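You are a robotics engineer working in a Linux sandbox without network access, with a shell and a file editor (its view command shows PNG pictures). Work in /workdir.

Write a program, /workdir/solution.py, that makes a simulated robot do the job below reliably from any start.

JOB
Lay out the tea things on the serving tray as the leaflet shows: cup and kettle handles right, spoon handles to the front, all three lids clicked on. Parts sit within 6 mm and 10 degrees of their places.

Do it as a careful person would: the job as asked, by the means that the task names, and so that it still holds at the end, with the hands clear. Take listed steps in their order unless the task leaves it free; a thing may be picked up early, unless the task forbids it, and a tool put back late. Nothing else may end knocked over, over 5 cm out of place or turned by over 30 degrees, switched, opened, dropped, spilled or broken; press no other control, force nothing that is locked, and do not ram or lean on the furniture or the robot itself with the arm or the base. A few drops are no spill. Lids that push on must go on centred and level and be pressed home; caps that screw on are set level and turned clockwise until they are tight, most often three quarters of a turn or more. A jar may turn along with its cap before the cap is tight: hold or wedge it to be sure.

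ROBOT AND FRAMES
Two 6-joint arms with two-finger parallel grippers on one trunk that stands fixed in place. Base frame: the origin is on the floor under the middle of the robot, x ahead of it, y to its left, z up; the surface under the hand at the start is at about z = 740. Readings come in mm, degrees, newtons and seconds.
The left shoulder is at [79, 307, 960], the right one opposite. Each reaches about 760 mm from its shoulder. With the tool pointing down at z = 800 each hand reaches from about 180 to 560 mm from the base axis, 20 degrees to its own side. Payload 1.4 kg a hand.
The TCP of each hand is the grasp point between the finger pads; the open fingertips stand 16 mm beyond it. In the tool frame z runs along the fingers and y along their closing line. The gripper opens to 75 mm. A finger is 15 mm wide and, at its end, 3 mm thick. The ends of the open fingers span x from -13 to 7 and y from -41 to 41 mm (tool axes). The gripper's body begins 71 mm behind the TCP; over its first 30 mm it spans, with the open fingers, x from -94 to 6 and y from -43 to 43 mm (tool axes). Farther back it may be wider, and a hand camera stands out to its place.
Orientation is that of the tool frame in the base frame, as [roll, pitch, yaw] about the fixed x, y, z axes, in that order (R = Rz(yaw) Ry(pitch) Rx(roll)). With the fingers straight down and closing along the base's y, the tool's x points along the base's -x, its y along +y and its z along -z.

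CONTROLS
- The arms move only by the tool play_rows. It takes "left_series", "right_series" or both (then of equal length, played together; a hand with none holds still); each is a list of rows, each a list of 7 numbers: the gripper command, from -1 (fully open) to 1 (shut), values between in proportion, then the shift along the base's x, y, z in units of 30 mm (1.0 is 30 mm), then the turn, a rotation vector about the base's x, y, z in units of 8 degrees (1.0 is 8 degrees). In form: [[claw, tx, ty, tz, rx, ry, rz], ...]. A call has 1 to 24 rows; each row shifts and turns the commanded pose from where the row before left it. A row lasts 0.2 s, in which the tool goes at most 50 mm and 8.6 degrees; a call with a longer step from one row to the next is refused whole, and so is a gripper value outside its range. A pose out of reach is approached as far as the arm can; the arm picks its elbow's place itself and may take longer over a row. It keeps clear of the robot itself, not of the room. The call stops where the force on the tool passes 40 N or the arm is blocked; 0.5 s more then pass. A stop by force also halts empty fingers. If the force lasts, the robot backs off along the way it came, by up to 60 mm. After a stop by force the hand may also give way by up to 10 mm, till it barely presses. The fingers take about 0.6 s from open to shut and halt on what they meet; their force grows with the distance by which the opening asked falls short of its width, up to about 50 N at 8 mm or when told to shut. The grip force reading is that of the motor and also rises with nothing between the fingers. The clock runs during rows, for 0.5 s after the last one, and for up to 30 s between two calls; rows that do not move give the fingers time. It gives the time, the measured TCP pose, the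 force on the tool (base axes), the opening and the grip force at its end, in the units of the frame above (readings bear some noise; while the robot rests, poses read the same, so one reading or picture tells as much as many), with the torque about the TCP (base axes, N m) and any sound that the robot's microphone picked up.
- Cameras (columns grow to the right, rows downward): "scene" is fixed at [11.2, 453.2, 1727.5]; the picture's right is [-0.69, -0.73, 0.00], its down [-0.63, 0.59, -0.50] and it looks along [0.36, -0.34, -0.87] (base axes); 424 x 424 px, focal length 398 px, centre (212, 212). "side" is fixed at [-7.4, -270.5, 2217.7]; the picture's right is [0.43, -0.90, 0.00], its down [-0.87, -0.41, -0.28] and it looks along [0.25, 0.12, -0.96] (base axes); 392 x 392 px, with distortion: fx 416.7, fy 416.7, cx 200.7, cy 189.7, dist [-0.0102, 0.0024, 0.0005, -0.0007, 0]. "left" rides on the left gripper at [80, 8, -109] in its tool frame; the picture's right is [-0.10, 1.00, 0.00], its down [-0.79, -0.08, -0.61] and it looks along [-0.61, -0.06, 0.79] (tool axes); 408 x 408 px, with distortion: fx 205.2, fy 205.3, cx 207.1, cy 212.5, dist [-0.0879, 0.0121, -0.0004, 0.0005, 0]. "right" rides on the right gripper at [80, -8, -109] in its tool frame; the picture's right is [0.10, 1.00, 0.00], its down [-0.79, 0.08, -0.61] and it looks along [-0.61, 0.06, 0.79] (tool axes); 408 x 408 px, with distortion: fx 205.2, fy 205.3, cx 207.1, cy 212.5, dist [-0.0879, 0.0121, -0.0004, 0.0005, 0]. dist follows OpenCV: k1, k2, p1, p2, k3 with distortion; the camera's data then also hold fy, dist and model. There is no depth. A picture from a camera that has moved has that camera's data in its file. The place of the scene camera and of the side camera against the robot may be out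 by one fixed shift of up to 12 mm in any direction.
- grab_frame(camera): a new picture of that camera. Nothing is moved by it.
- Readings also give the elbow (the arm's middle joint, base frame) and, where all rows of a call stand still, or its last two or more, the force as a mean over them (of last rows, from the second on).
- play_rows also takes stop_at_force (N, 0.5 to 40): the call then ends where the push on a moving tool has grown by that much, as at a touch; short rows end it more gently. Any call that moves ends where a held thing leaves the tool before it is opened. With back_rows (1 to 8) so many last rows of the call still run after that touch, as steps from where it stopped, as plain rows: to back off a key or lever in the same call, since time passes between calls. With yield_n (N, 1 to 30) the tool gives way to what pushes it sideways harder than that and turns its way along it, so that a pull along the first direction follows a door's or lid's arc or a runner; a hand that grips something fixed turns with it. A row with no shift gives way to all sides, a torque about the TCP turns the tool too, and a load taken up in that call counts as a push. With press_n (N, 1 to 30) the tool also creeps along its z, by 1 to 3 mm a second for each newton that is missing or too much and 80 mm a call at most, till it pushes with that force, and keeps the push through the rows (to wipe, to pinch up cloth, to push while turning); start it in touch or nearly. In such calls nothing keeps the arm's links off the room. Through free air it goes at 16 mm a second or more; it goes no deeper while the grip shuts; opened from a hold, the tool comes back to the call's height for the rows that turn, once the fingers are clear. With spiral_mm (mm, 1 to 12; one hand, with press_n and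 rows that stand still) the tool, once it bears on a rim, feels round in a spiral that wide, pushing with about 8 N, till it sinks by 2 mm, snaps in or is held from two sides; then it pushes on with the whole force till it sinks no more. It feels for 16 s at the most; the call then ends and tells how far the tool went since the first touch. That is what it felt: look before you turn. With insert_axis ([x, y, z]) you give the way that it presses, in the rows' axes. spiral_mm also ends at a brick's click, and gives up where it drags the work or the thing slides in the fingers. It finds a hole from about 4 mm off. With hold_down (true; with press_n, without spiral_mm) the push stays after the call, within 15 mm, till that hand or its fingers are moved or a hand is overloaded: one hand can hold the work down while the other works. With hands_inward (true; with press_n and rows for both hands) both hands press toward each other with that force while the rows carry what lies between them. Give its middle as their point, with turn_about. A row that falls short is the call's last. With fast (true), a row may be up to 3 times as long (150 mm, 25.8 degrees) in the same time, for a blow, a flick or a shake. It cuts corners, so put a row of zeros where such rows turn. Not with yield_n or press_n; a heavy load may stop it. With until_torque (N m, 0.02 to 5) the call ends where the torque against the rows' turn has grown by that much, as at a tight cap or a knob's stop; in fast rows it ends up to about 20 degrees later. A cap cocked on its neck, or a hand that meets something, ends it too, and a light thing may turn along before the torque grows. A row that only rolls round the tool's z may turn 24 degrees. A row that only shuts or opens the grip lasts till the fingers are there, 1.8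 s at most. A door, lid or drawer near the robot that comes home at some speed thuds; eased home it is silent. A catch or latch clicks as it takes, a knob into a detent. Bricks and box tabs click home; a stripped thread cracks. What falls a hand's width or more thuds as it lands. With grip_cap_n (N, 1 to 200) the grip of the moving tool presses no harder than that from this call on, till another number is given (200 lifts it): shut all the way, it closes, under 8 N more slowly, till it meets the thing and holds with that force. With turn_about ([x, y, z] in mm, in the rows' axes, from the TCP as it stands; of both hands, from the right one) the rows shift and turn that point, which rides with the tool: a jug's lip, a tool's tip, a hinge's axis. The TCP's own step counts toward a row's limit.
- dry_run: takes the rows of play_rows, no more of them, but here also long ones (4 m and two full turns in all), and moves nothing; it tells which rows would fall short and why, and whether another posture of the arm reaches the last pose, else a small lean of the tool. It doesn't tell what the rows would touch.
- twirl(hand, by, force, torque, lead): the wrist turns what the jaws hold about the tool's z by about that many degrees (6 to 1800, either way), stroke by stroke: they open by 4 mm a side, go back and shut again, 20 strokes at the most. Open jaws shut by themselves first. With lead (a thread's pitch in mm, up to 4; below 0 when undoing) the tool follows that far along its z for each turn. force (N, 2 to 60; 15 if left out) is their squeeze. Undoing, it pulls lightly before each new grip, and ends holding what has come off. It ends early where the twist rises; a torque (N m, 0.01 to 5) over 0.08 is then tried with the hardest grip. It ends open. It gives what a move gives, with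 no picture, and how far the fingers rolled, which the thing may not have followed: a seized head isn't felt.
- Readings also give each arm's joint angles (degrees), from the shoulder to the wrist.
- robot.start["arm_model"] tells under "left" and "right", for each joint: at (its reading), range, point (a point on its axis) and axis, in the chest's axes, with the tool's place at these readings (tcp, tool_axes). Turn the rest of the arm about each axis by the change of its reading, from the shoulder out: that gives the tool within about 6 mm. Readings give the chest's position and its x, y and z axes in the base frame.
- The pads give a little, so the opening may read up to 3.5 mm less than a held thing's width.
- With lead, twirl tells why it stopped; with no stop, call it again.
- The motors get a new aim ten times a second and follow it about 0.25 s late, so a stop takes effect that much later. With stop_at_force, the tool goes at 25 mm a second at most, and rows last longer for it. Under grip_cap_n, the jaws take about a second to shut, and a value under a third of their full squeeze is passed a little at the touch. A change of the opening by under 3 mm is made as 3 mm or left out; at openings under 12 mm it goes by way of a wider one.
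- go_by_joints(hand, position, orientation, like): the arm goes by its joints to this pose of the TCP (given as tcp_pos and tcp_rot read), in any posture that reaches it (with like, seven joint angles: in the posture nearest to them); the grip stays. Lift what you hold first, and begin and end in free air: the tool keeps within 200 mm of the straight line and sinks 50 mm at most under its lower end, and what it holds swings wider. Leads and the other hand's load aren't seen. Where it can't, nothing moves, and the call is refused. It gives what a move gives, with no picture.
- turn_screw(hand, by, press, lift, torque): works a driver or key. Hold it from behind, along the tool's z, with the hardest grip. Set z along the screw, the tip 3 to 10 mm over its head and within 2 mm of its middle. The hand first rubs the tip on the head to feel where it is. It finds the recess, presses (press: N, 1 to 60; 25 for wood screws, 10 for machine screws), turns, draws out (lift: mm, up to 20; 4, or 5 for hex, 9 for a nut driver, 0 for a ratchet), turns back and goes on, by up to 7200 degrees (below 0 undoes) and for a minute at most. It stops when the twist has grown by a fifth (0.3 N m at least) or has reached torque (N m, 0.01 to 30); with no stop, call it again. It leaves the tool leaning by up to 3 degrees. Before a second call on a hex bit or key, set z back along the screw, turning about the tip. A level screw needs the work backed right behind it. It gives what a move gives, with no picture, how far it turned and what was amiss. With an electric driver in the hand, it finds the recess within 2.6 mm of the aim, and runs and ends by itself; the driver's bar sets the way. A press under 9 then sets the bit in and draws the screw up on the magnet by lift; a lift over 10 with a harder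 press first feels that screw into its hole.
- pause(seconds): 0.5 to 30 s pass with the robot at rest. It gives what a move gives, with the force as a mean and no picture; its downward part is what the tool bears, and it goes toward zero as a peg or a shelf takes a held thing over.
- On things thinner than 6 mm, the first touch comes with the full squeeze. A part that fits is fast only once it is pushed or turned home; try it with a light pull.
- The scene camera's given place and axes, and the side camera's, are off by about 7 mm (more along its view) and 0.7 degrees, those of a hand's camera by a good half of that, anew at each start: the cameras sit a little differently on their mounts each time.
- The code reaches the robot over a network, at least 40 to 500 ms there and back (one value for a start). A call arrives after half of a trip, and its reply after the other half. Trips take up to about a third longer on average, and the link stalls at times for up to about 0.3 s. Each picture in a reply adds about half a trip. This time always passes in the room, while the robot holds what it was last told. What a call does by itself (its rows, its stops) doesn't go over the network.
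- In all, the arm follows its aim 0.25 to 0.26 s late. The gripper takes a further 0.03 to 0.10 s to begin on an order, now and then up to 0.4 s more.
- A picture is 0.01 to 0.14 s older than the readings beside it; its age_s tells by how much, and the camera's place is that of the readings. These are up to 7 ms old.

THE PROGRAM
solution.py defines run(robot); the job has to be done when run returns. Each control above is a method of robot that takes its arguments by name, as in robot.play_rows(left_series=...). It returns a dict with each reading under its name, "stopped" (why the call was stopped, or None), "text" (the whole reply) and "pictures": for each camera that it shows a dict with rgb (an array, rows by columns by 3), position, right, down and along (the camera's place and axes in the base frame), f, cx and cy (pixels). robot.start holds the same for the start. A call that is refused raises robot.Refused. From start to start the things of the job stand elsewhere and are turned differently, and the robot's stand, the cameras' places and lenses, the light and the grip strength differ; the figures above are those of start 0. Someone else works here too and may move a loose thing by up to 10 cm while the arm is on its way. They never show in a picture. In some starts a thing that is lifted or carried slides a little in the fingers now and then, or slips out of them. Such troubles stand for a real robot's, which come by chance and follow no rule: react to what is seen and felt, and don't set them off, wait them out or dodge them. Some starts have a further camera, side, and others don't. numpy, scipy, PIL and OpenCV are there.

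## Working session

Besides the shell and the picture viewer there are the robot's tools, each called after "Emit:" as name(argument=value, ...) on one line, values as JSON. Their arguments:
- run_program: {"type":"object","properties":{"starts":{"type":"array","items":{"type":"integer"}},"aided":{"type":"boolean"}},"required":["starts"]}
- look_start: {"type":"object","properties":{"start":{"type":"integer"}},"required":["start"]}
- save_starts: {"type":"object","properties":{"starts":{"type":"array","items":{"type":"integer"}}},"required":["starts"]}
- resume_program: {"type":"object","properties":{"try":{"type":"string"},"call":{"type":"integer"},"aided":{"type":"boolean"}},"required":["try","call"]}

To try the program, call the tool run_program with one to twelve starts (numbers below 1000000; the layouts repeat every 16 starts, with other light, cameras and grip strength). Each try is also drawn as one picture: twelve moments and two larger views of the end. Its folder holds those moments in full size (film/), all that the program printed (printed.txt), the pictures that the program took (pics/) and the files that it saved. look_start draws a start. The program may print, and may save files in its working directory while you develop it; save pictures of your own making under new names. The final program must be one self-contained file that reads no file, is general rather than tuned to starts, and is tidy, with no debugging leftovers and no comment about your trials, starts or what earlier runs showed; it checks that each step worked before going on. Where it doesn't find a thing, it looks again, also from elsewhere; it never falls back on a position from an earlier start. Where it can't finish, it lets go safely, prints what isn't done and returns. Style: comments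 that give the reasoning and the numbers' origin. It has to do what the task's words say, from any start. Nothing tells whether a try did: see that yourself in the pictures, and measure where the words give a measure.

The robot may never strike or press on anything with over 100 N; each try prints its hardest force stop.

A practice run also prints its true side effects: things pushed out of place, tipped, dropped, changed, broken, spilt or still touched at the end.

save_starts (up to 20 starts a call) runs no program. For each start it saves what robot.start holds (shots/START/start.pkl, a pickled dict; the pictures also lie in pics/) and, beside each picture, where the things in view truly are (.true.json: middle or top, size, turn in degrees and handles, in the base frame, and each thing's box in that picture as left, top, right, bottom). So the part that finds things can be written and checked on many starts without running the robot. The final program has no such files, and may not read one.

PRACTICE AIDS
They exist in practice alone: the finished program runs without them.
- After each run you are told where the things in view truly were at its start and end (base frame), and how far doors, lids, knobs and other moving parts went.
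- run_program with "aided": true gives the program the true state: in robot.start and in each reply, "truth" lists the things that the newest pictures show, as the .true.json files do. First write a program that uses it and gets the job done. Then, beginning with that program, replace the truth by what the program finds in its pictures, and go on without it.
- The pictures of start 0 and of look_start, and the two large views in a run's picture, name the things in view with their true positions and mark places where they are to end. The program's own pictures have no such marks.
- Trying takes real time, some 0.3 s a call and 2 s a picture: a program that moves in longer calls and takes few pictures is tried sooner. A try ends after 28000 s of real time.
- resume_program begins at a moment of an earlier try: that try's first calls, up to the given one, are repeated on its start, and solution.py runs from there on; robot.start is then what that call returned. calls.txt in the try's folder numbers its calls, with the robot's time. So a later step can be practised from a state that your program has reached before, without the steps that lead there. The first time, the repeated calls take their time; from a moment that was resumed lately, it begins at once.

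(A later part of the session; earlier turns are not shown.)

```bash
cd /workdir && cat src/p8_job.py
```

```text
# ----------------------------------------------------------------------------------------------
# The job
# ----------------------------------------------------------------------------------------------


# The leaflet's steps 2 to 6, in its order. For each place: what goes there, what that rests on, the
# height of its foot on that, and the height of the edge that it has to be lowered past.
PLAN = {
    "stand": ("stand", "tray", TRAY_FLOOR, RIB_TOP),
    "tea": ("tea tub", "tray", TRAY_FLOOR, RIB_TOP),
    "sugar": ("sugar tub", "tray", TRAY_FLOOR, RIB_TOP),
    "kettle": ("kettle", "tray", TRAY_FLOOR, RIB_TOP),
    "sugar pack": ("sugar pack", "sugar", 4, 40),
    "tea pack": ("tea pack", "tea", 4, 40),
    "napkins": ("napkin pack", "stand", 8, 56),
    "sugar lid": ("sugar lid", "sugar", 33, 40),
    "tea lid": ("tea lid", "tea", 33, 40),
    "kettle lid": ("kettle lid", "kettle", 128, 132),
    "right saucer": ("saucer", "tray", TRAY_FLOOR, RIB_TOP),
    "left saucer": ("saucer", "tray", TRAY_FLOOR, RIB_TOP),
    "coaster": ("coaster", "tray", TRAY_FLOOR, RIB_TOP),
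    "sweet": ("sweet", "tray", TRAY_FLOOR, RIB_TOP),
    "left spoon": ("spoon", "tray", TRAY_FLOOR, RIB_TOP),
    "right spoon": ("spoon", "tray", TRAY_FLOOR, RIB_TOP),
    "glass": ("glass", "coaster", 3, 13),
    "left cup": ("cup", "left saucer", 5, 9),
    "right cup": ("cup", "right saucer", 5, 9),
}
# The plainest things first: each that is found rules out a spot for the rest.
SEARCH_ORDER = ("basket", "kettle", "napkin pack", "glass", "saucer", "cup", "coaster", "kettle lid",
                "tea lid", "sugar lid", "tea pack", "sugar pack", "tea tub", "sugar tub", "stand",
                "sweet", "spoon")
# Where each arm looks round, from the tray's middle.
ROUNDS = {"left": [(230, 40), (230, 200), (150, 380), (40, 460), (-30, 380)],
          "right": [(-90, -520), (-90, -340), (60, -330), (60, -520), (220, -550), (350, -500),
                    (370, -320), (220, -350), (230, -150), (230, 0)]}
HOVER = 45.0             # the hand looks from this far above a grasp
# How far poses may be off, along and about x, y and z: that of a thing that was seen before, of one
# that has just been set down, and that of the arm itself.
STANDING = np.array([4, 4, 1.0, 0.3, 0.3, 5])
SET_DOWN = np.array([3, 3, 1.0, 1.5, 1.5, 4])
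DRIFT = np.array([2, 2, 1.0, 0.15, 0.15, 0.3])
# The same for a thing in the jaws, in the axes of in_hand: just taken, since then, and if it slides.
TAKEN = np.array([1.5, 0.7, 1.0, 1.5, 1.5, 3])
KEPT = np.array([0.5, 0.3, 0.5, 0.5, 0.7, 0.7])
SLID = np.array([3, 1, 5, 4, 6, 3])
SEEN = 0.17              # the least score at which a thing is taken to be there
NEAR, SQUARE = 4.5, 6.0  # the job's 6 mm and 10 degrees, less what one picture may be off by


class Lost(Exception):
    """A step can't be done."""


def lowered(kind, aim, planned, held):
    """The hand's pose, turned as planned, at which the held thing touches down for the pose aim.

    A leaning thing lands on its lowest point, and then falls flat about that point."""
    pose = planned @ held
    lowest = kind.skin[(kind.skin @ pose[2, :3]).argmin()]
    low = -unit(pose[2, :2]) * min(tilt_of(pose) / 8, 1) * norm(lowest[:2])
    return shift(*aim[:3, 3] + upright(pose)[:3, :2] @ low - apply(pose, (*low, lowest[2]))) @ planned


class Move:
    """One carry: an arm, its grasp in the thing's frame, and the aims that the thing may be taken
    to, each with what speaks against the rest of the way from there (the first is the goal)."""

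    def __init__(self, arm, thing, grasp, side, aims):
        self.arm, self.thing, self.kind, self.aims = arm, thing, thing.kind, aims
        self.open, self.shut = self.kind.opens[grasp, side], self.kind.shuts[grasp, side]
        self.width, self.opening = self.kind.widths[grasp], self.kind.openings[grasp]
        self.origin = thing.pose     # where it is taken from
        self.held = None             # its pose in the tool's frame, while it is in the jaws

    def gripped(self):
        return self.arm.claw > 0.9 and max(self.width - 6, 1) < self.arm.gap < self.width * 1.5 + 10


class Job:
    def __init__(self, robot):
        self.robot = robot
        self.arms = {hand: Arm(robot, hand) for hand in HANDS}
        self.kinds = make_kinds()
        # Only where to look first: the tray lies before the robot, its front toward it.
        self.tray = Thing(self.kinds["tray"], stood(335, 50, TABLE, -90))
        self.things = []
        self.board = self.kinds["board"].shape, np.eye(4)
        self.surveyed = False
        self.out = None          # the arm that is away from its rest
        self.move = None         # the carry that has been begun and not ended

    def terrain(self, *without):
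        def unknown(x, y):
            local = apply(inv(self.tray.pose), np.stack([x, y, x], -1))
            return (abs(local[..., :2]) > (230, 165)).any(-1) | (self.tray not in self.things)
        return Terrain([t for t in self.things if t not in without], None if self.surveyed else unknown)

    def travel(self, arm, goal, terrain, gap=OPEN, carried=None, rest=3):
        if self.out not in (arm, None):
            self.park(self.out, terrain)
        self.out = arm
        arm.sync()
        legs = route(arm, terrain, goal, max(gap, arm.gap), carried)
        if carried is None:
            arm.follow(*legs, speed=75, rest=rest, claw=1 - 2 * gap / OPEN)
        else:
            arm.follow(*legs, speed=40, rest=rest)

    def park(self, arm, terrain):
        side = np.sign(BASE[arm.hand][1])
        self.out = None
        self.travel(arm, shift(300, side * 440, 1010) @ tool(side * 30, 18), terrain, rest=0)
        self.out = None

    # -- getting to know the arms and the table

    def calibrate(self):
        """Let each camera see the tray's outlines from postures as unlike as possible."""
        sightings = []
        self.park(self.arms["left"], self.terrain())
        for arm in self.arms.values():
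            tried = []
            while sum(s[0] is arm for s in sightings) < 12 and len(tried) < 20:
                terrain, known = self.terrain(), any(s[0] is arm for s in sightings)
                aside = (70 * np.cos(2.4 * len(tried)), 40 * np.sin(2.4 * len(tried)), 0)
                poses, q, steep = viewpoints(arm, terrain, apply(self.tray.pose, aside),
                                             (200, 260, 330) if known else (330,))
                if known:
                    choice = norm((q[:, None] - tried) * (2, 2, 1.5, 1, 1.3, 0.6)).min(1).argmax()
                else:
                    choice = (steep - abs(q[:, 5]) / 500).argmax()
                tried.append(q[choice])
                with suppress(Blocked):
                    self.travel(arm, poses[choice], terrain)
                view = arm.look()
                seen = camera_from_tray(view, self.tray.pose, *(
                    (30, 6) if known else (60, 9) if sightings else (160, 24)))
                if seen is None:
                    continue
                if not sightings:
                    T = view.pose @ inv(seen[0])
                    self.tray.pose = stood(*T[:2, 3], TABLE, yaw_of(T))
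                    self.things.append(self.tray)
                sightings.append((arm, view.state, *seen))
                self.tray.pose, _ = calibrate(sightings, self.tray.pose)

    def look_round(self, arm, targets, distances):
        """A picture of each target, from as steeply above as the arm can."""
        terrain, views = self.terrain(), []
        for target in targets:
            poses, q, steep = viewpoints(arm, terrain, np.array([*target, TABLE]), distances)
            if len(q):
                with suppress(Blocked):
                    self.travel(arm, poses[(steep - norm(q - arm.q) / 1200).argmax()], terrain)
                    views.append(arm.look())
        return views

    def ground(self, xy):
        """The height of what a thing would stand on there."""
        for thing in self.things:
            if thing.kind.name in ("tray", "basket") and thing.covers(np.array([*xy, TABLE])):
                return TABLE + (TRAY_FLOOR if thing is self.tray else 4)
        return TABLE

    def find_leaflet(self, views):
        """It stands square to the table, some 300 mm behind the tray's middle."""
        kind, (x, y) = self.kinds["leaflet"], self.tray.pose[:2, 3]
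        near = best_views(views, np.array([x + 340, y, TABLE + 60]))
        fits = [fit([(kind.shape, stood(x + dx, y + dy, TABLE, -90))], near, [], (20, 20, 1, 0.2, 0.2, 2),
                    window=window((18, 3), (21, 3), None, None, None, (3, 1.5)))
                for dx in (285, 320) for dy in range(-90, 151, 30)]
        self.things.append(Thing(kind, max(fits, key=lambda entry: entry[1])[0]))

    def missing(self, name):
        return self.kinds[name].count - sum(thing.kind.name == name for thing in self.things)

    def find_missing(self, views):
        for name in filter(self.missing, SEARCH_ORDER):
            taken = [thing for thing in self.things if thing.kind.name != "basket"]
            found = find(self.kinds[name], views, (500, 0), (360, 700), self.ground, self.others(), taken)
            self.things += [thing for score, thing in found[:self.missing(name)] if score > SEEN]

    def survey(self):
        """Look over the whole table, and again from other places while things are missing."""
        views = []
        for aside in ((0, 0), (45, 70), (-45, -70)):
            for hand in ("left", "right"):
                views += self.look_round(self.arms[hand], self.tray.pose[:2, 3] + ROUNDS[hand] + aside,
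                                         (300, 350, 400, 460))
            if self.missing("leaflet"):
                self.find_leaflet(views)
            self.find_missing(views)
            if not any(map(self.missing, SEARCH_ORDER)):
                break
        self.surveyed = True

    # -- planning

    def at(self, place):
        return self.tray if place == "tray" else next(t for t in self.things if t.place == place)

    def goal(self, place):
        """The pose that the leaflet gives the thing of this place."""
        name, host, foot, _ = PLAN[place]
        if host == "tray":
            return self.tray.pose @ shift(*{**RINGS, **FRAMES}[place][:2], foot)
        T = self.at(host).pose @ shift(z=foot)
        return stood(*T[:3, 3], yaw_of(self.tray.pose)) if name == "cup" else T

    def stagings(self, kind, terrain):
        """Poses, well spread, in which a thing can stand for a while on bare table or tray."""
        right = min(t.pose[1, 3] for t in self.things)
        spots = np.array(list(itertools.product(range(230, 620, 12), np.arange(
            right + 20, self.tray.pose[1, 3] + 200, 12))))
        ground = np.array([self.ground(xy) for xy in spots])
        points, poses = kind.shape.surface(12), []
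        for yaw in np.arange(0, kind.period or 1, 30) + yaw_of(self.tray.pose):
            placed = np.c_[spots, ground][:, None] + apply(turn(2, yaw), points)
            near = terrain.near[terrain.cells(placed)]
            # The foot needs 5 mm of flat ground around it; more room is the better.
            clear = (near < np.maximum(ground[:, None] + 1, placed[..., 2] - 4)[..., None]).all(1)
            room = clear.sum(1) * clear[:, 2]
            while room.max() > 0:
                k = room.argmax()
                poses.append(stood(*spots[k], ground[k], yaw))
                room[norm(spots - spots[k]) < (110 if kind.period else 60)] = 0
        return poses

    def choose(self, thing, goal):
        """The first carry of the easiest way to the goal: directly, or with rests for a new grasp."""
        kind, terrain, arms = thing.kind, self.terrain(thing), list(self.arms.values())
        plain = ~kind.skew

        def costs(pose, grasps, gaps, some):
            table = np.full((2, *grasps.shape[:2]), np.inf)
            table[:, some] = [rate(arm, terrain, pose @ grasps[some], gaps[some, None], kind.entry)
                              for arm in arms]
            return table + kind.costs[:, None] / 2

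        def as_skew(table):
            # A skew grasp ends like the plain one that it is listed after.
            return table[:, np.maximum.accumulate(np.arange(len(plain)) * plain)]

        start = costs(thing.pose, kind.opens, kind.openings, np.ones_like(plain))
        start = np.where(kind.skew[:, None], start + kind.costs[:, None] / 2, start)
        aims, onward = [shift(z=kind.drop) @ goal], np.zeros(1)
        ends = [as_skew(costs(aims[0], kind.shuts, kind.loose, plain))]
        if (start.min(2) + ends[0].min(2))[:, plain].min() > 6:
            aims += self.stagings(kind, terrain)
            ends += [as_skew(costs(pose, kind.opens, kind.openings, plain)) for pose in aims[1:]]
            least = np.array([table.min(2).ravel() for table in ends])
            hops = np.array([(row + least).min(1) for row in least]) + 3
            onward = hops[:, 0]
            onward[0] = 0
            onward = np.minimum(onward, (hops + onward).min(1))
        total = start.min(2) + np.array(ends).min(3) + onward[:, None, None]
        if not np.isfinite(total.min()):
            return np.inf, None
        _, hand, grasp = np.unravel_index(total.argmin(), total.shape)
        return total.min(), Move(arms[hand], thing, grasp, start[hand, grasp].argmin(),
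                                 list(zip(aims, onward)))

    def destination(self, move):
        """The aim, turned as suits the arm, for the thing as it is now held; and if it is the goal."""
        poses = np.array([pose for pose, _ in move.aims])[:, None] @ move.kind.turns
        gaps = np.where(np.arange(len(poses)), move.opening, loosened(move.width))
        cost = rate(move.arm, self.terrain(move.thing), poses @ move.shut, gaps[:, None],
                    move.kind.entry, fuss=1.0)
        cost += np.array([onward for _, onward in move.aims])[:, None]
        if not np.isfinite(cost.min()):
            raise Blocked("there is no room for the hand")
        k, spin = np.unravel_index(cost.argmin(), cost.shape)
        return poses[k, spin], k == 0

    # -- keeping track

    def others(self, *without):
        return [self.board] + [thing.body for thing in self.things if thing not in without]

    def on_tray(self):
        return [self.tray] + [thing for thing in self.things if thing.place]

    def square_up(self, view, near, *without):
        """Correct the view's pose so that the tray and what is on it show where they are known to be.

        Gives what is left of the arm's errors in this posture, close to the pose near."""
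        scene = [thing for thing in self.on_tray() if thing not in without
                 and (thing is self.tray or norm(thing.pose[:2, 3] - near[:2, 3]) < 130)]
        pose, score, count = fit([thing.body for thing in scene], [view], self.others(*scene), DRIFT,
                                 shift(*near[:3, 3]), window((4.5, 1.5), (4.5, 1.5), *[None] * 4))
        drift = pose @ inv(self.tray.pose) if score > 0.2 and count > 20 else np.eye(4)
        view.pose, view.tcp = inv(drift) @ view.pose, inv(drift) @ view.tcp
        return drift

    def spot(self, thing, views, spread, reach=6.0):
        """The thing's pose as the views show it, near where it should be; None if it isn't there."""
        kind, others = thing.kind, self.others(thing)
        pose, score, count = fit([thing.body], views, others, spread, window=around(kind, reach))
        return pose if score * (1 + likeness(kind.shape, pose, views, others)) / 2 > SEEN else None

    def look_for(self, thing, last):
        """Find a thing that isn't where it was: near the point last, and then farther off."""
        thing.place, views = None, []
        for radius, count, needed in ((70, 3, 1.5 * SEEN), (170, 5, SEEN), (300, 7, SEEN)):
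            for angle in np.arange(count) * 2 * np.pi / count:
                target = last[:2] + radius * np.array([np.cos(angle), np.sin(angle)])
                views += self.look_round(self.arms["left" if target[1] > 60 else "right"], [target],
                                         (280, 340, 400, 460))
            taken = [t for t in self.things if t.kind.name not in ("basket", "tray") and t is not thing]
            found = find(thing.kind, views, last[:2], (radius + 70,) * 2, self.ground,
                         self.others(thing), taken)
            if found and found[0][0] > needed:
                thing.pose = found[0][1].pose
                return
        self.things.remove(thing)
        self.survey()

    def in_hand(self, move, view, spread):
        """Find how the thing lies in the jaws: as expected, unless a slide explains the view better.

        The axes are the level line in the pads, the closing line and the third, about upright."""
        across = view.tcp[:3, 1]
        level = unit(np.cross(across, (0, 0, 1)))
        frame = view.tcp @ shift(-3, 0, 8)
        frame[:3, :3] = np.c_[level, across, np.cross(level, across)]
        expected, others = view.tcp @ move.held, self.others(move.thing)

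        def tried(pose, spread, reach):
            return fit([(move.kind.shape, pose)], [view], others, spread, frame,
                       window(*zip(reach, (1.5, 1.5, 1.5, 3, 3, 3))))[:2]

        # A saucer droops from its rim; other things swing about the closing line.
        swings = turn(0, (-24, -12, 0, 12, 24)) if move.kind.entry else turn(1, (-14, 0, 14))
        steady = tried(expected, spread, 2 * spread)
        slid = max((tried(frame @ swing @ inv(frame) @ expected, SLID, (6, 1.5, 9, 6, 6, 3))
                    for swing in swings), key=lambda entry: entry[1])
        move.thing.pose = slid[0] if slid[1] > 1.1 * steady[1] + 0.04 else steady[0]
        move.held = inv(view.tcp) @ move.thing.pose

    def amiss(self, thing, place):
        """How far the thing is from sitting in the place; up to 1 is good enough."""
        off = inv(self.goal(place)) @ thing.pose
        return max(norm(off[:3, 3]) / NEAR, tilt_of(off) / SQUARE,
                   abs(wrap(yaw_of(off), thing.kind.period or 1)) / SQUARE)

    # -- handling

    def reach_for(self, arm, pose, rise, point, entry=0.0):
        """Go down to the pose, settling on the way where nothing is touched yet: rise above it.

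        The point of the tool is what has to go in exactly."""
        before = shift(z=rise) @ backed(pose, entry)
        arm.follow(line(arm, arm.pose, shift(z=7) @ before), speed=20, rest=1)
        arm.follow(line(arm, shift(z=7) @ before, before), speed=7, rest=1)
        arm.settle(before, 0.9, point)
        return line(arm, before, pose, 6)

    def back_off(self, arm, entry=0.0, height=HOVER):
        start = arm.pose
        out = backed(start, entry)
        legs = [line(arm, start, out, 6)] if entry else []
        up = line(arm, out, shift(z=height) @ out, 8)
        arm.follow(*legs, up[:np.argmin(np.r_[leeway(up) > 0, False])], speed=14, rest=3)

    def take(self, move):
        """Look at the thing, grip it and lift it. Gives False if it needs another grasp after all."""
        arm, thing, kind = move.arm, move.thing, move.kind
        arm.snapped = False
        self.travel(arm, shift(z=HOVER) @ backed(thing.pose @ move.open, kind.entry), self.terrain(),
                    move.opening)
        pose = self.spot(thing, [arm.look()], STANDING)
        if pose is None:
            raise Blocked("it isn't there")
        thing.pose, thing.place = pose, None
        grasp = pose @ move.open
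        if leeway(arm.solve(grasp)) < 2.5:
            return False
        tips = apply(grasp, hand_solids(move.opening)[0][0])[:, 2].min()
        rise = 1 if kind.entry else pose[2, 3] + kind.shape.high[2] + 3 - tips
        arm.follow(self.reach_for(arm, grasp, rise, (0, 0, 12), kind.entry), speed=7, rest=1, touch=True)
        arm.settle(grasp, 1.6, height=0.8, tries=2, touch=True)
        before = arm.pose
        arm.grip(0, 6, grip_cap_n=kind.squeeze)
        if not move.gripped():
            raise Blocked("the jaws missed it")
        spread = TAKEN
        if kind.entry:
            move.held = hanging(inv(pose) @ before)
        else:
            # The jaws have centred the thing, and have turned it some way into line with them.
            middle, skew = apply(move.shut, (-3, 0, 8)), wrap(yaw_of(move.open) - yaw_of(move.shut))
            held = inv(arm.pose) @ pose
            move.held = shift(y=-apply(held, middle)[1]) @ held @ about(middle, turn(2, 0.7 * skew))
            spread = TAKEN + abs(skew) * np.array([0.05, 0, 0, 0, 0, 0.25])
        move.origin = pose @ move.open @ inv(move.shut)
        arm.load = kind.weight
        self.back_off(arm)
        if not move.gripped():
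            raise Blocked("it slipped out")
        self.in_hand(move, arm.look(), spread)
        if not kind.entry:
            move.shut, move.width = inv(move.held), max(move.width, arm.gap)
        return True

    def lower(self, move, aim, host, rise):
        """From over the aim: line the held thing up with it, or with the thing host that it goes
        on, and lower it. Gives the aim as the arm has it, and how much too high the thing stays."""
        arm, kind, view = move.arm, move.kind, move.arm.look()
        self.in_hand(move, view, KEPT)
        drift = self.square_up(view, aim, move.thing)
        if host:
            pose = self.spot(host, [view], SET_DOWN * (1, 1, 0.7, 0.3, 0.3, 1))
            if pose is not None:
                aim, host.pose = pose @ inv(host.pose) @ aim, pose
        aim = drift @ aim
        planned = aim @ move.shut
        if not kind.entry:
            # Turn the hand so that the thing stands straight, however it has slid.
            planned = nudge([0, 0, 0, *between(planned @ move.held, aim)[3:] * (1, 1, bool(kind.period))]) @ planned
        pose = lowered(kind, aim, planned, move.held)
        way = self.reach_for(arm, shift(z=-1) @ pose, rise + 4, move.held[:3, 3])
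        # Without the lead that bears its weight, the thing is sure to come down.
        arm.load = 0.0
        arm.follow(way, speed=7, rest=1, touch=True)
        return aim, arm.pose[2, 3] - pose[2, 3]

    def put(self, move, aim, place=None):
        """Set the held thing down at the pose aim, and see how it stands."""
        arm, thing, kind = move.arm, move.thing, move.kind
        _, host, foot, mouth = PLAN[place] if place else (None, "tray", 0, 3)
        host, rise = None if host == "tray" else self.at(host), max(mouth - foot - kind.drop * bool(place), 0)
        lid = bool(place) and place.endswith("lid")
        self.travel(arm, shift(z=rise + 22) @ lowered(kind, aim, aim @ move.shut, move.held),
                    self.terrain(thing), arm.gap, apply(move.held, kind.bulk))
        aim = inv(host.pose) @ aim if host else aim
        for left in range(3, -1, -1):
            reached, high = self.lower(move, host.pose @ aim if host else aim, host, rise)
            if (arm.press() if lid else high < 4.5 or kind.entry) or not left:
                break
            arm.load = kind.weight
            self.back_off(arm, height=rise + 22 - high)
        self.let_go(move, reached, loosened(move.width) if place else move.opening)
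        view = arm.look()
        thing.pose = shift(z=-kind.drop * bool(place)) @ (host.pose @ aim if host else aim)
        self.square_up(view, thing.pose, thing)
        pose = self.spot(thing, [view], SET_DOWN)
        if pose is None:
            self.look_for(thing, thing.middle)
        else:
            thing.pose = pose

    def let_go(self, move, aim, opening):
        arm, kind = move.arm, move.kind
        if kind.entry:
            # The saucer's far side is down already; the lower finger lets the rest down.
            pose, leaning = arm.pose, arm.pose @ move.held
            rim = unit(apply(inv(move.held), (-3, 0, 0)) * (1, 1, 0)) * SAUCER_RIM[0] + (0, 0, SAUCER_RIM[1])
            flat = stood(*aim[:3, 3], yaw_of(leaning))
            way = apply(flat, rim) - apply(leaning, rim) + pad_normal(pose) * (opening - move.width) / 2
        move.held = None
        arm.grip(opening)
        if kind.entry:
            arm.follow(line(arm, arm.pose, shift(*way) @ pose, 4), speed=5, touch=True)
        self.back_off(arm, kind.entry)

    def recover(self, move):
        """After a carry has gone wrong: set the thing back if it is still held, else find it anew."""
        arm, where = move.arm, move.arm.pose[:3, 3]
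        arm.troubles.append(arm.q)
        if move.held is not None and move.gripped() and not arm.snapped:
            arm.load = move.kind.weight
            self.back_off(arm, height=25)
            self.put(move, move.origin)
            return
        if move.held is not None:
            move.thing.pose = stood(*where[:2], self.ground(where[:2]), yaw_of(move.thing.pose))
        arm.load, move.held = 0.0, None
        arm.grip(max(move.opening, arm.gap))
        self.back_off(arm, move.kind.entry)
        self.look_for(move.thing, move.thing.middle)

    def lay(self, place):
        """Bring a thing to the place, carry by carry, until a picture shows that it sits there."""
        name = PLAN[place][0]
        for attempt in range(12):
            with suppress(Blocked):
                if self.move:
                    self.recover(self.move)
                    self.move = None
                options = [self.choose(thing, self.goal(place)) for thing in self.things
                           if thing.kind.name == name and not thing.place]
                self.move = move = min(options, key=lambda option: option[0], default=(0, None))[1]
                if move is None:
                    raise Lost(f"no way to bring the {name}")
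                final = False
                if self.take(move):
                    aim, final = self.destination(move)
                    self.put(move, aim, place if final else None)
                self.move = None
                if final and (move.arm.snapped if name.endswith("lid") else self.amiss(move.thing, place) < 1):
                    move.thing.place = place
                    return
        raise Lost(f"the {name} won't sit")
```

```bash
cd /workdir && cat src/p5_parts.py src/p7_plan.py
```

```text
# ----------------------------------------------------------------------------------------------
# The things. Sizes and colours were measured in close-ups. Each frame has its origin under the
# thing's middle (under the axis of a cup or kettle), with x toward a handle.
# ----------------------------------------------------------------------------------------------

WHITE, GLAZE, GREY, STEEL, BLACK = (200,) * 3, (230,) * 3, (120,) * 3, (140,) * 3, (45,) * 3
PINK, GREEN, YELLOW = (205, 150, 170), (55, 120, 70), (195, 180, 45)
BLUE, PURPLE, CORK = (70, 100, 170), (160, 110, 200), (175, 130, 80)
BROWN, GOLD = (105, 68, 60), (165, 135, 75)


def rib(ring):
    return loft([np.c_[ring(d), np.full(len(ring(d)), z)] for d, z in
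                 ((2.4, 5), (2.4, 7), (1.4, RIB_TOP), (-1.4, RIB_TOP), (-2.4, 7), (-2.4, 5))], GOLD)


def tray_shape():
    corners = np.array([(1, 1), (-1, 1), (-1, -1), (1, -1)])
    return Shape(slab(220, 154, 19, BROWN, (-4, 0), (0, 16), (-1, 18), (-4, 18), (-10, TRAY_FLOOR)),
                 *[rib(lambda d: circle(28) * (r + d) + (x, y)) for x, y, r in RINGS.values()],
                 *[rib(lambda d: corners * (a + d, b + d) + (x, y)) for x, y, a, b in FRAMES.values()],
                 step=7)


def leaflet_shape():
    """An A3 sheet that leans back by 30 degrees, with its eight pictures of the tray."""
    sheet, print_ = turn(0, 60), np.array([(44, 17), (-38, 28), (-48, -17), (34, -29)])
    middles = [(x, 191) for x in (-147, -47, 53, 153)] + [(-147, 61), (-47, 61), (53, 76)]
    return Shape(slab(210, 148.5, 0, GLAZE, (0, -2), (0, 0), place=sheet @ shift(0, 148.5)),
                 *[profiled(lambda d: print_ + m, ((140, 115, 105), (0, 0), (0, 0.3)), sheet)
                   for m in middles],
                 slab(43.5, 30.5, 0, BROWN, (0, 0), (0, 0.3), place=sheet @ shift(148.5, 71.5)),
                 box(WHITE, (-210, 210), (150, 300), (0, 250)), step=9)


def tub_shape(label):
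    return Shape(slab(25.8, 40, 8, PINK, (-0.8, 0), (0, 40), (-2.8, 40), (170, 115, 135), (-3.4, 2.5)),
                 *[box(label, (x - 0.3, x + 0.3), (-24.6, 24.6), (12.3, 25.8)) for x in (-25.5, 25.5)],
                 *[box(label, (-14.8, 14.8), (y - 0.3, y + 0.3), (12.3, 25.8)) for y in (-39.7, 39.7)])


def pack_shape(colour):
    return Shape(box(colour, (-19.7, 19.7), (-32, 32), (0, 33)),
                 box(GLAZE, (-7.1, 7.1), (-32.3, 32.3), (0, 33.3)))


def lid_shape(label):
    return Shape(box(PINK, (-29.5, 29.5), (-43.2, 43.2), (0, 11)),
                 box(label, (-14.7, 14.7), (-25.5, 25.5), (10.8, 11.2)))


def stand_shape():
    oval = shift(z=26) @ turn(0, 90) @ np.diag([36, 30, 1, 1])
    return Shape(lathe(BLACK, (42, 0), (42, 6.6)),
                 *[lathe(BLACK, (1, y - 1), (1, y + 1), place=oval, sides=20) for y in (-15, 15)])


def kettle_shape():
    return Shape(lathe(BLACK, (58, 0), (59, 7), STEEL, (60, 12), (58, 36), (40.8, 122), BLACK,
                       (40.8, 132), WHITE, (37.2, 132), (35, 35, 35), (54, 36), (54, 8)),
                 tube(BLACK, 8.8, (45, 117), (74, 119), (97, 101), (102, 76), (97, 49), (78, 35), (64, 35)),
                 loft([[(-40, 0, 115)] * 3, [(-40, 12, 122), (-40, -12, 122), (-46, 0, 98)],
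                       [(-66, 0, 124)] * 3], STEEL), step=4.5)


def cup_shape():
    return Shape(lathe(GLAZE, (24.5, 0), (27.5, 3), (29.8, 51), BLUE, (29.9, 55.6), GLAZE,
                       (30, 62.3), (27.6, 62.3), WHITE, (26, 10), (90, 90, 90)),
                 tube(GLAZE, 3.7, (28, 52), (40, 54), (47, 49), (51.5, 39), (46, 27), (38, 21), (26, 20)))


def glass_shape():
    """All that shows of the glass for sure is its dark rim."""
    return Shape(loft([np.c_[circle(28) * r, np.full(28, z)] for r, z in
                       ((27.4, 91), (30, 91), (30, 92), (27.4, 92), (27.4, 91), (30, 91))], BLACK))


def sweet_shape():
    corners = np.array([(0, 1, 1), (0, -1, 1), (0, -1, -1), (0, 1, -1)])
    wing = [corners * (0, y, z) + (x, 0, 7) for x, y, z in
            ((10, 0, 0), (10, 4, 2), (20.3, 8.5, 1), (20.3, 0, 0))]
    return Shape(slab(11.2, 8.1, 4, PURPLE, (-3, 0), (0, 3), (0, 11.5), (-3, 14.5)),
                 *[loft(apply(turn(2, a), wing), PURPLE) for a in (0, 180)], step=2.5)


def spoon_shape():
    return Shape(slab(6, 31.7, 0, BLACK, (-1, 0), (0, 2), (0, 9.3), (-1.5, 11), place=shift(0, -26.8)),
                 box(STEEL, (-2.5, 2.5), (5, 25), (4, 6)),
                 lathe(STEEL, (0.6, 0), (1, 5), (0.6, 7), sides=16,
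                       place=shift(0, 41.7) @ np.diag([12, 17, 1, 1])))


# -- ways to take hold

SAUCER_RIM = 58.0, 14.0     # radius and height of its lower edge
TILTS = (-35, -20, 0, 15, 28, 38, 46, 52, 57, 60, 62.5)     # positive with the camera below


def pinches(width, spots, headings, tilts=TILTS, skews=(), spare=22):
    """Grasps with the fingers upright on two sides: (open pose, shut pose, width, opening, cost).

    A spot is (x, y, height of the fingertips, cost). A skew grasp comes down turned away from the
    thing's sides, and turns the thing into line as it shuts."""
    grasps = []
    for (x, y, low, cost), heading, tilt in itertools.product(spots, headings, tilts):
        T = tool(heading, tilt)
        pad, tips = apply(T, (-3, 0, 8)), apply(T, [(5.5, 0, 16), (-11.5, 0, 16)])
        T[:3, 3] = x - pad[0], y - pad[1], low - tips[:, 2].min()
        cost += (tilt / (38 if tilt > 0 else 25)) ** 2
        grasps.append((T, T, width, min(width + spare, OPEN), cost))
        for skew in skews if tilt > 25 else ():
            for sign in (-1, 1):
                grasps.append((stood(x, y, 0, sign * skew) @ shift(-x, -y) @ T, T, width,
                               min(width + spare + skew, OPEN), cost + 2 + skew / 8))
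    return grasps


def rim_pinches():
    """The saucer is wider than the jaws: one finger slides under its rim, the other lies on it."""
    grasps = []
    for tilt, roll, slant in itertools.product((62, 56, 50, 44, 38, 30), (90, -90), (0, -20, 20, -35, 35)):
        T = tool(0, tilt, roll)
        up, down = T[:3, 1] * np.sign(T[2, 1]), T[:3, 2].copy()
        T = T @ turn(1, slant)
        # The lower pad comes up against the rim's edge as the fingertip is about to meet the ground.
        depth = min((13.2 - 3 * up[2]) / -down[2], 18) - 8.5 * abs(np.sin(np.radians(slant)))
        T[:3, 3] = (-SAUCER_RIM[0], 0, SAUCER_RIM[1]) + 20 / 2 * up + depth * down - apply(T, (-3, 0, 16))
        grasps.append((T, T, 3.5, 20, ((62 - tilt) / 10) ** 2 + abs(slant) / 15))
    return grasps


def pad_normal(T):
    """The closing line of a hand that lies on its side, pointing upward."""
    return T[..., :3, 1] * np.sign(T[..., 2:3, 1])


def backed(T, entry):
    """Where fingers that slide in under a rim start from: back up a slope half as steep as the pads."""
    T = T.copy()
    T[..., :3, 3] += entry * unit((0, 0, 1) - pad_normal(T))
    return T


def kettle_pinches():
    """On its rim, between handle and spout, with the pads leaning inward as its wall does."""
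    lean = about((38.7, 0, 129), turn(1, -7))
    return [(turn(2, a) @ lean @ T, turn(2, a) @ lean @ T, *rest)
            for a in (*range(-135, -44, 15), *range(45, 136, 15))
            for T, _, *rest in pinches(5, [(38.7, 0, 117, 0)], (-90, 90), (0, 15, 28, 38), spare=23)]


def hanging(grasp):
    """A pinched saucer in the tool frame: it turns until its wall (22 degrees steep) lies flat
    between the pads, so it hangs with its far side low."""
    out = unit(apply(grasp, (-3, 0, 0)) * (1, 1, 0))
    wall = np.r_[-np.sin(np.radians(22)) * out[:2], np.cos(np.radians(22))]
    pads, point = pad_normal(grasp), 57 * out + (0, 0, 15)
    held = inv(grasp) @ about(point, nudge([0, 0, 0, *np.degrees(np.arccos(wall @ pads))
                                            * unit(np.cross(wall, pads))]))
    return shift(y=-apply(held, point)[1]) @ held


def loosened(width):
    """The opening that lets a thing go."""
    return np.clip(width + 9, 20, OPEN)


class Kind:
    """period: the turn after which it is the same again (0 if round); level: the height of its
    clearest outline; foot: the radius that it stands within; weight and squeeze in N."""

    def __init__(self, name, shape, period, level, foot=0, weight=0, squeeze=0, grasps=(), count=1):
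        self.name, self.shape, self.period, self.level = name, shape, period, level
        self.foot, self.weight, self.squeeze, self.count = foot, weight, squeeze, count
        self.turns = turn(2, np.arange(0, 360, period or 15))
        self.skin = shape.surface(90 if name == "board" else 1.8).astype(np.float32)
        self.twin = None
        self.entry = 22.0 if name == "saucer" else 0.0      # how far the fingers slide in sideways
        # Tubs and spoon frames leave no room for fingers: the last millimetres are a drop.
        self.drop = {"tea pack": 16, "sugar pack": 16, "spoon": 3}.get(name, 0)
        if grasps:
            opens, shuts, self.widths, self.openings, self.costs = map(np.array, zip(*grasps))
            self.opens, self.shuts = self.turns @ opens[:, None], self.turns @ shuts[:, None]
            self.skew = abs(opens - shuts).max((1, 2)) > 0
            self.loose = loosened(self.widths)
            self.bulk = shape.surface(9)
            self.bulk = np.r_[self.bulk, self.bulk[::2] * (1, 1, 0)]


def make_kinds():
    kinds = [
        Kind("tray", tray_shape(), 360, 18),
        Kind("board", Shape(box((60, 60, 65), (-150, 152), (-435, 435), (795, 857)), step=900), 360, 0),
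        Kind("leaflet", leaflet_shape(), 360, 0),
        Kind("basket", Shape(slab(156.5, 116.5, 26, GREY, (-10, 0), (0, 62.5), STEEL, (-3, 62.5), GREY,
                                  (-13, 4)), step=7), 180, 62),
        Kind("stand", stand_shape(), 180, 6, 42, 1.0, 25, pinches(
            32, [(0, 0, 26, 0), (-14, 0, 30, 1.5), (-24, 0, 26, 3)], (0,), skews=(20, 35, 50))),
        Kind("kettle", kettle_shape(), 360, 132, 60, 3.0, 50, kettle_pinches()),
        Kind("napkin pack", Shape(box(WHITE, (-50, 50), (-10.5, 10.5), (0, 66)),
                                  box(BLUE, (-12.8, 12.8), (-10.8, 10.8), (0, 66.3))),
             180, 66, 51, 0.3, 15, pinches(21, [(0, 0, 52, 0)], (0,), TILTS[:6])),
        Kind("kettle lid", Shape(lathe(BLACK, (36, 0), (39, 4), (39, 11), WHITE, (35.2, 12), BLACK,
                                       (8.5, 15), (12, 26), (11.5, 31))),
             0, 12, 37, 0.4, 40, pinches(23, [(0, 0, 16.5, 0)], (0,), spare=28)),
        Kind("coaster", Shape(lathe(CORK, (34, 0), (34, 13), (29.8, 13), (29.8, 3))),
             0, 13, 34, 0.2, 15, pinches(68, [(0, 0, 6.5, 0)], (0,))),
        Kind("sweet", sweet_shape(), 180, 9, 22, 0.1, 6,
             pinches(16, [(0, 0, 6.5, 0)], (0,), TILTS + (22, 33, 42), (20, 35))
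             + pinches(27, [(0, 0, 2.5, 3)], (90,), skews=(20,), spare=36)),
        Kind("saucer", Shape(lathe(GLAZE, (33, 0), (34, 4), (58, 14), (58, 16.5), (52.8, 16.5), BLUE,
                                   (50, 15.4), GLAZE, (27.6, 7.5), (26, 5), sides=36)),
             0, 16, 34, 1.2, 45, rim_pinches(), count=2),
        Kind("spoon", spoon_shape(), 360, 9, 60, 0.2, 25, pinches(
            12, [(0, -12, 3.5, 0), (0, -30, 3.5, 1), (0, -48, 3.5, 2.5)], (-90, 90), skews=(20, 35),
            spare=18), count=2),
        Kind("glass", glass_shape(), 0, 92, 26, 1.2, 20, pinches(60, [(0, 0, 70, 0)], (0,))),
        Kind("cup", cup_shape(), 360, 62, 26, 1.2, 25, pinches(
            60, [(0, 0, 40, 0)], (0, 20, 40, -20, -40, 180, 160, 140, 200, 220)), count=2)]
    for name, colour in (("tea", GREEN), ("sugar", YELLOW)):
        kinds += [
            Kind(name + " tub", tub_shape(colour), 180, 40, 45, 0.4, 20, pinches(
                52, [(0, 0, 21, 0), (0, -16, 24, 1.5), (0, -29, 29, 3)], (90,), skews=(12, 20))
                + pinches(3, [(0, 38.6, 27, 4)], (0, 180), TILTS[2:8], skews=(20,), spare=18)),
            Kind(name + " pack", pack_shape(colour), 180, 33, 38, 0.3, 15, pinches(
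                39.5, [(0, 0, 23, 0), (0, -14, 23, 1.5), (0, -24, 23, 3)], (90,), skews=(20, 35))
                + pinches(64, [(0, 0, 23, 1), (-11, 0, 23, 3), (-17, 0, 23, 6)], (0,))),
            Kind(name + " lid", lid_shape(colour), 180, 11, 52, 0.2, 40, pinches(
                59, [(0, 0, 2, 0), (0, 10, 2, 1), (0, 20, 2, 2), (0, -25, 2, 4)], (90,), skews=(12,)))]
    for tea, sugar in zip(kinds[-6:-3], kinds[-3:]):
        tea.twin, sugar.twin = sugar, tea
    return {kind.name: kind for kind in kinds}


class Thing:
    def __init__(self, kind, pose):
        self.kind, self.pose = kind, pose
        self.place = None        # the place of the leaflet's plan that it has been laid in

    @property
    def body(self):
        return self.kind.shape, self.pose

    @property
    def middle(self):
        return apply(self.pose, self.kind.shape.middle)

    def covers(self, points):
        """Which of the points lie over or under the thing."""
        local, shape = apply(inv(self.pose), points)[..., :2], self.kind.shape
        if self.kind.period in (0, 360) and abs(shape.low[0] - shape.low[1]) < 9:
            return norm(local) < -shape.low[1]
        return ((local > shape.low[:2]) & (local < shape.high[:2])).all(-1)


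# ----------------------------------------------------------------------------------------------
# Room to move: everything stands on the table, so a map of heights tells what is in the way
# ----------------------------------------------------------------------------------------------

MAP_ORIGIN, MAP_CELL, MAP_SIZE = np.array([40.0, -800.0]), 2.0, (470, 820)
MARGINS = np.array([1, 3, 5, 8, 12, 17, 24], np.float32)


def hand_points():
    """Points on the shut gripper, the side that each opens to, and the clearance it needs."""
    points, sides = [], []
    for k, rings in enumerate(hand_solids(0)):
        middles = np.broadcast_to(rings.mean(1, keepdims=True), rings.shape)
        skin = Shape(loft([middles[0], *rings, middles[-1]], BLACK)).surface(8 if k < 2 else 14)
        points.append(np.r_[skin, rings.reshape(-1, 3)])
        sides += [(1, -1)[k] if k < 2 else 0] * len(points[-1])
    points = np.concatenate(points).astype(np.float32)
    return points, np.array(sides, np.float32), np.minimum(0.4 + 0.035 * (16 - points[:, 2]), 4.5)


HAND_POINTS, HAND_SIDES, HAND_NEEDS = hand_points()
# The fifth joint's motor, a drum that stands out from the wrist, in the frame of the fourth link.
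MOTOR_POINTS = np.array([(x, *point) for x, radius in ((38, 37), (64, 37), (90, 37), (90, 18))
                         for point in circle(12) * radius - (0, WRIST)])


class Terrain:
    def __init__(self, things, unknown=None):
        """unknown: a function that marks the cells where nothing has been looked at yet."""
        x, y = (MAP_ORIGIN + MAP_CELL * np.stack(np.indices(MAP_SIZE), -1)).transpose(2, 0, 1)
        height = np.full(MAP_SIZE, TABLE, np.float32)
        if unknown:
            # Nothing is taller than the kettle, but for the leaflet at the back.
            height[unknown(x, y)] = TABLE + 140
            height = np.maximum(height, np.minimum(TABLE + (x - 580) * 1.73, TABLE + 260)).astype(np.float32)
        for thing in things:
            points = apply(thing.pose, thing.kind.skin)
            np.maximum.at(height, self.cells(points), points[:, 2].astype(np.float32))
            if thing.kind.name == "basket":
                # The room's wall runs along the far side of the basket.
                height[y > thing.pose[1, 3] + 150] = 1400
        # The robot's own board and its shoulders, as dry runs toward them showed.
        height[(x < 160) & (abs(y) < 445)] = 864
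        height[(x < 120) & (abs(y) < 365)] = 1060
        self.top = height
        # The highest thing within each of the margins.
        self.near = np.stack([cv2.dilate(height, cv2.getStructuringElement(
            cv2.MORPH_ELLIPSE, (2 * int(r / MAP_CELL) + 1,) * 2)) for r in MARGINS], -1)

    @staticmethod
    def cells(points):
        return tuple(np.clip((points[..., k] - MAP_ORIGIN[k]) / MAP_CELL + 0.5, 0, MAP_SIZE[k] - 1)
                     .astype(np.int32) for k in (0, 1))

    def clearance(self, points):
        """About how far the points are from anything, up to the widest margin."""
        i, j = self.cells(points)
        out = np.full(i.shape, MARGINS[-1])
        close = points[..., 2] - self.near[i, j, -1] < MARGINS[-1]
        above = points[close][:, 2:] - self.near[i[close], j[close]]
        out[close] = np.maximum(above, np.r_[-99, MARGINS[:-1]]).min(1)
        return out

    def room(self, arm, q, gaps):
        """For each posture: the least clearance beyond what is needed, and the same without the
        fingertips, which have to go close."""
        F = links(arm.hand, q)
        T = arm.true(q).astype(np.float32)
        points = apply(T, HAND_POINTS) + HAND_SIDES[:, None] * (
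            T[:, :3, 1] * np.reshape(gaps, (-1, 1)).astype(np.float32) / 2)[:, None]
        slack = self.clearance(points) - HAND_NEEDS
        # The forearm and wrist, as a chain of balls of 45 mm radius.
        joints = np.stack([F[4], F[3], 0.7 * F[3] + 0.3 * F[2]], 1)[..., :3, 3]
        balls = joints[:, :, None] + [(0, 0, -45), (30, 0, -30), (-30, 0, -30), (0, 30, -30), (0, -30, -30)]
        limb = np.concatenate([balls.reshape(len(T), -1, 3), apply(F[3], MOTOR_POINTS)], 1)
        forearm = np.where(limb[..., 0] > 200, self.clearance(limb), 99).min(1) - 7
        return (np.minimum(slack.min(1), forearm),
                np.minimum(slack[:, HAND_POINTS[:, 2] < -25].min(1), forearm))


def rate(arm, terrain, poses, gaps, entry=0.0, fuss=8.0):
    """What speaks against each pose as one to take or leave a thing in; inf if it can't be done.

    The hand comes from above, and for the last entry mm from the side. Up to 2.5 mm of the needed
    clearance may lack, each at the cost fuss."""
    shape = poses.shape[:-2]
    poses, gaps = poses.reshape(-1, 4, 4), np.broadcast_to(gaps, shape).ravel()
    cost = np.full(len(poses), np.inf)
    can = np.flatnonzero(leeway(inverse(arm.hand, poses)) > 0)
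    q, above = arm.solve(poses[can]), arm.solve(shift(z=45) @ backed(poses[can], entry))
    keep = (leeway(q) > 4) & (leeway(above) > 3)
    can, q = can[keep], q[keep]
    for first in range(0, len(can), 400):
        some, at = can[first:first + 400], q[first:first + 400]
        tight, wide = terrain.room(arm, at, gaps[some])
        if entry:
            tight = np.minimum(tight, terrain.room(
                arm, np.nan_to_num(arm.solve(backed(poses[some], entry))), gaps[some])[0])
        cost[some] = np.where(tight > -2.5, 5 / (1.5 + wide.clip(0)) - fuss * tight.clip(None, 0) + 6 / leeway(at)
                              + (20 / (at[:, 2] - Q_MIN[2])) ** 2 + (at[:, 4] / 70) ** 2, np.inf)
        for bad in arm.troubles:
            cost[some] += 4 * np.exp(-(norm(at - bad) / 25) ** 2)
    return cost.reshape(shape)


def line(arm, start, end, step=20.0):
    """Joint angles that lead the tool straight from one true pose to another."""
    off = between(start, end)
    count = int(max(norm(off[:3]), 4 * norm(off[3:])) / step) + 1
    poses = np.array([nudge(off * k / count) for k in range(1, count + 1)])
    poses[:, :3, :3], poses[:, :3, 3] = poses[:, :3, :3] @ start[:3, :3], poses[:, :3, 3] + start[:3, 3]
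    return arm.solve(poses)


def route(arm, terrain, goal, gap, carried=None):
    """Legs of joint angles to the true pose goal: straight up, across, and straight down.

    carried: points of a held thing, in the tool's frame."""
    start, best = arm.pose, (-np.inf, None)
    top = max(start[2, 3], goal[2, 3])
    if leeway(arm.solve(goal)) < 0:
        raise Blocked("out of reach")
    for height, lean in sorted(itertools.product((0, 20, 45, 75, 110, 150, 200), (0, 7, 15, 26)),
                               key=lambda option: option[0] + 12 * option[1]):
        legs = []
        for end, q in ((start, arm.q), (goal, arm.solve(goal))):
            rise = line(arm, end, shift(z=top + height - end[2, 3]) @ end)
            # As far up as the joints allow.
            legs.append(np.vstack([q, rise[:np.argmin(np.r_[leeway(rise) > 3, False])]]))
        corners = [legs[0][-1], legs[1][-1]]
        if lean:
            corners[1:1] = [np.clip(q + lean * np.array([0, -1, 0.2, 0.8, 0, 0]), Q_MIN + 8, Q_MAX - 5)
                            for q in corners]
        across = np.vstack([np.linspace(a, b, int(abs(b - a).max() / 2.5) + 2)
                            for a, b in zip(corners, corners[1:])])
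        room = terrain.room(arm, across, gap)[0]
        if carried is not None:
            room = np.minimum(room, terrain.clearance(apply(arm.true(across), carried)).min(1) - 4)
        # The arm cuts corners by up to 12 mm when it is well under way.
        places = forward(arm.hand, across)[:, :3, 3]
        under_way = np.minimum(*(norm(places - places[k]) + 3 * abs(across - across[k]).max(1)
                                 for k in (0, -1)))
        slack = (room - np.minimum(0.3 * under_way, 12))[under_way > 8].min(initial=0)
        if slack > best[0]:
            best = slack, [legs[0], across, legs[1][::-1]]
        if slack >= 0:
            break
    if best[0] < -9:
        raise Blocked("no clear way")
    return best[1]


def viewpoints(arm, terrain, target, distances, gap=OPEN):
    """Reachable poses, with room around them, whose camera sees target above the fingertips."""
    heading, tilt, roll, far = np.array(list(itertools.product(
        range(-100, 101, 20), (0, 15, 30, 45), range(-90, 91, 30), distances))).T
    poses = tool(heading, tilt, roll)
    sight = poses[:, :3, :3] @ unit(np.array([-0.28, 0, 0.96]))
    poses[:, :3, 3] = target - sight * far[:, None] - poses[:, :3, :3] @ mount_of(arm.hand)[:3, 3]
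    q = arm.solve(poses)
    keep = np.flatnonzero((leeway(q) > 8) & (sight[:, 2] < -0.55))
    if len(keep):
        keep = keep[terrain.room(arm, q[keep], gap)[0] > 15]
    return poses[keep], q[keep], -sight[keep, 2]
```

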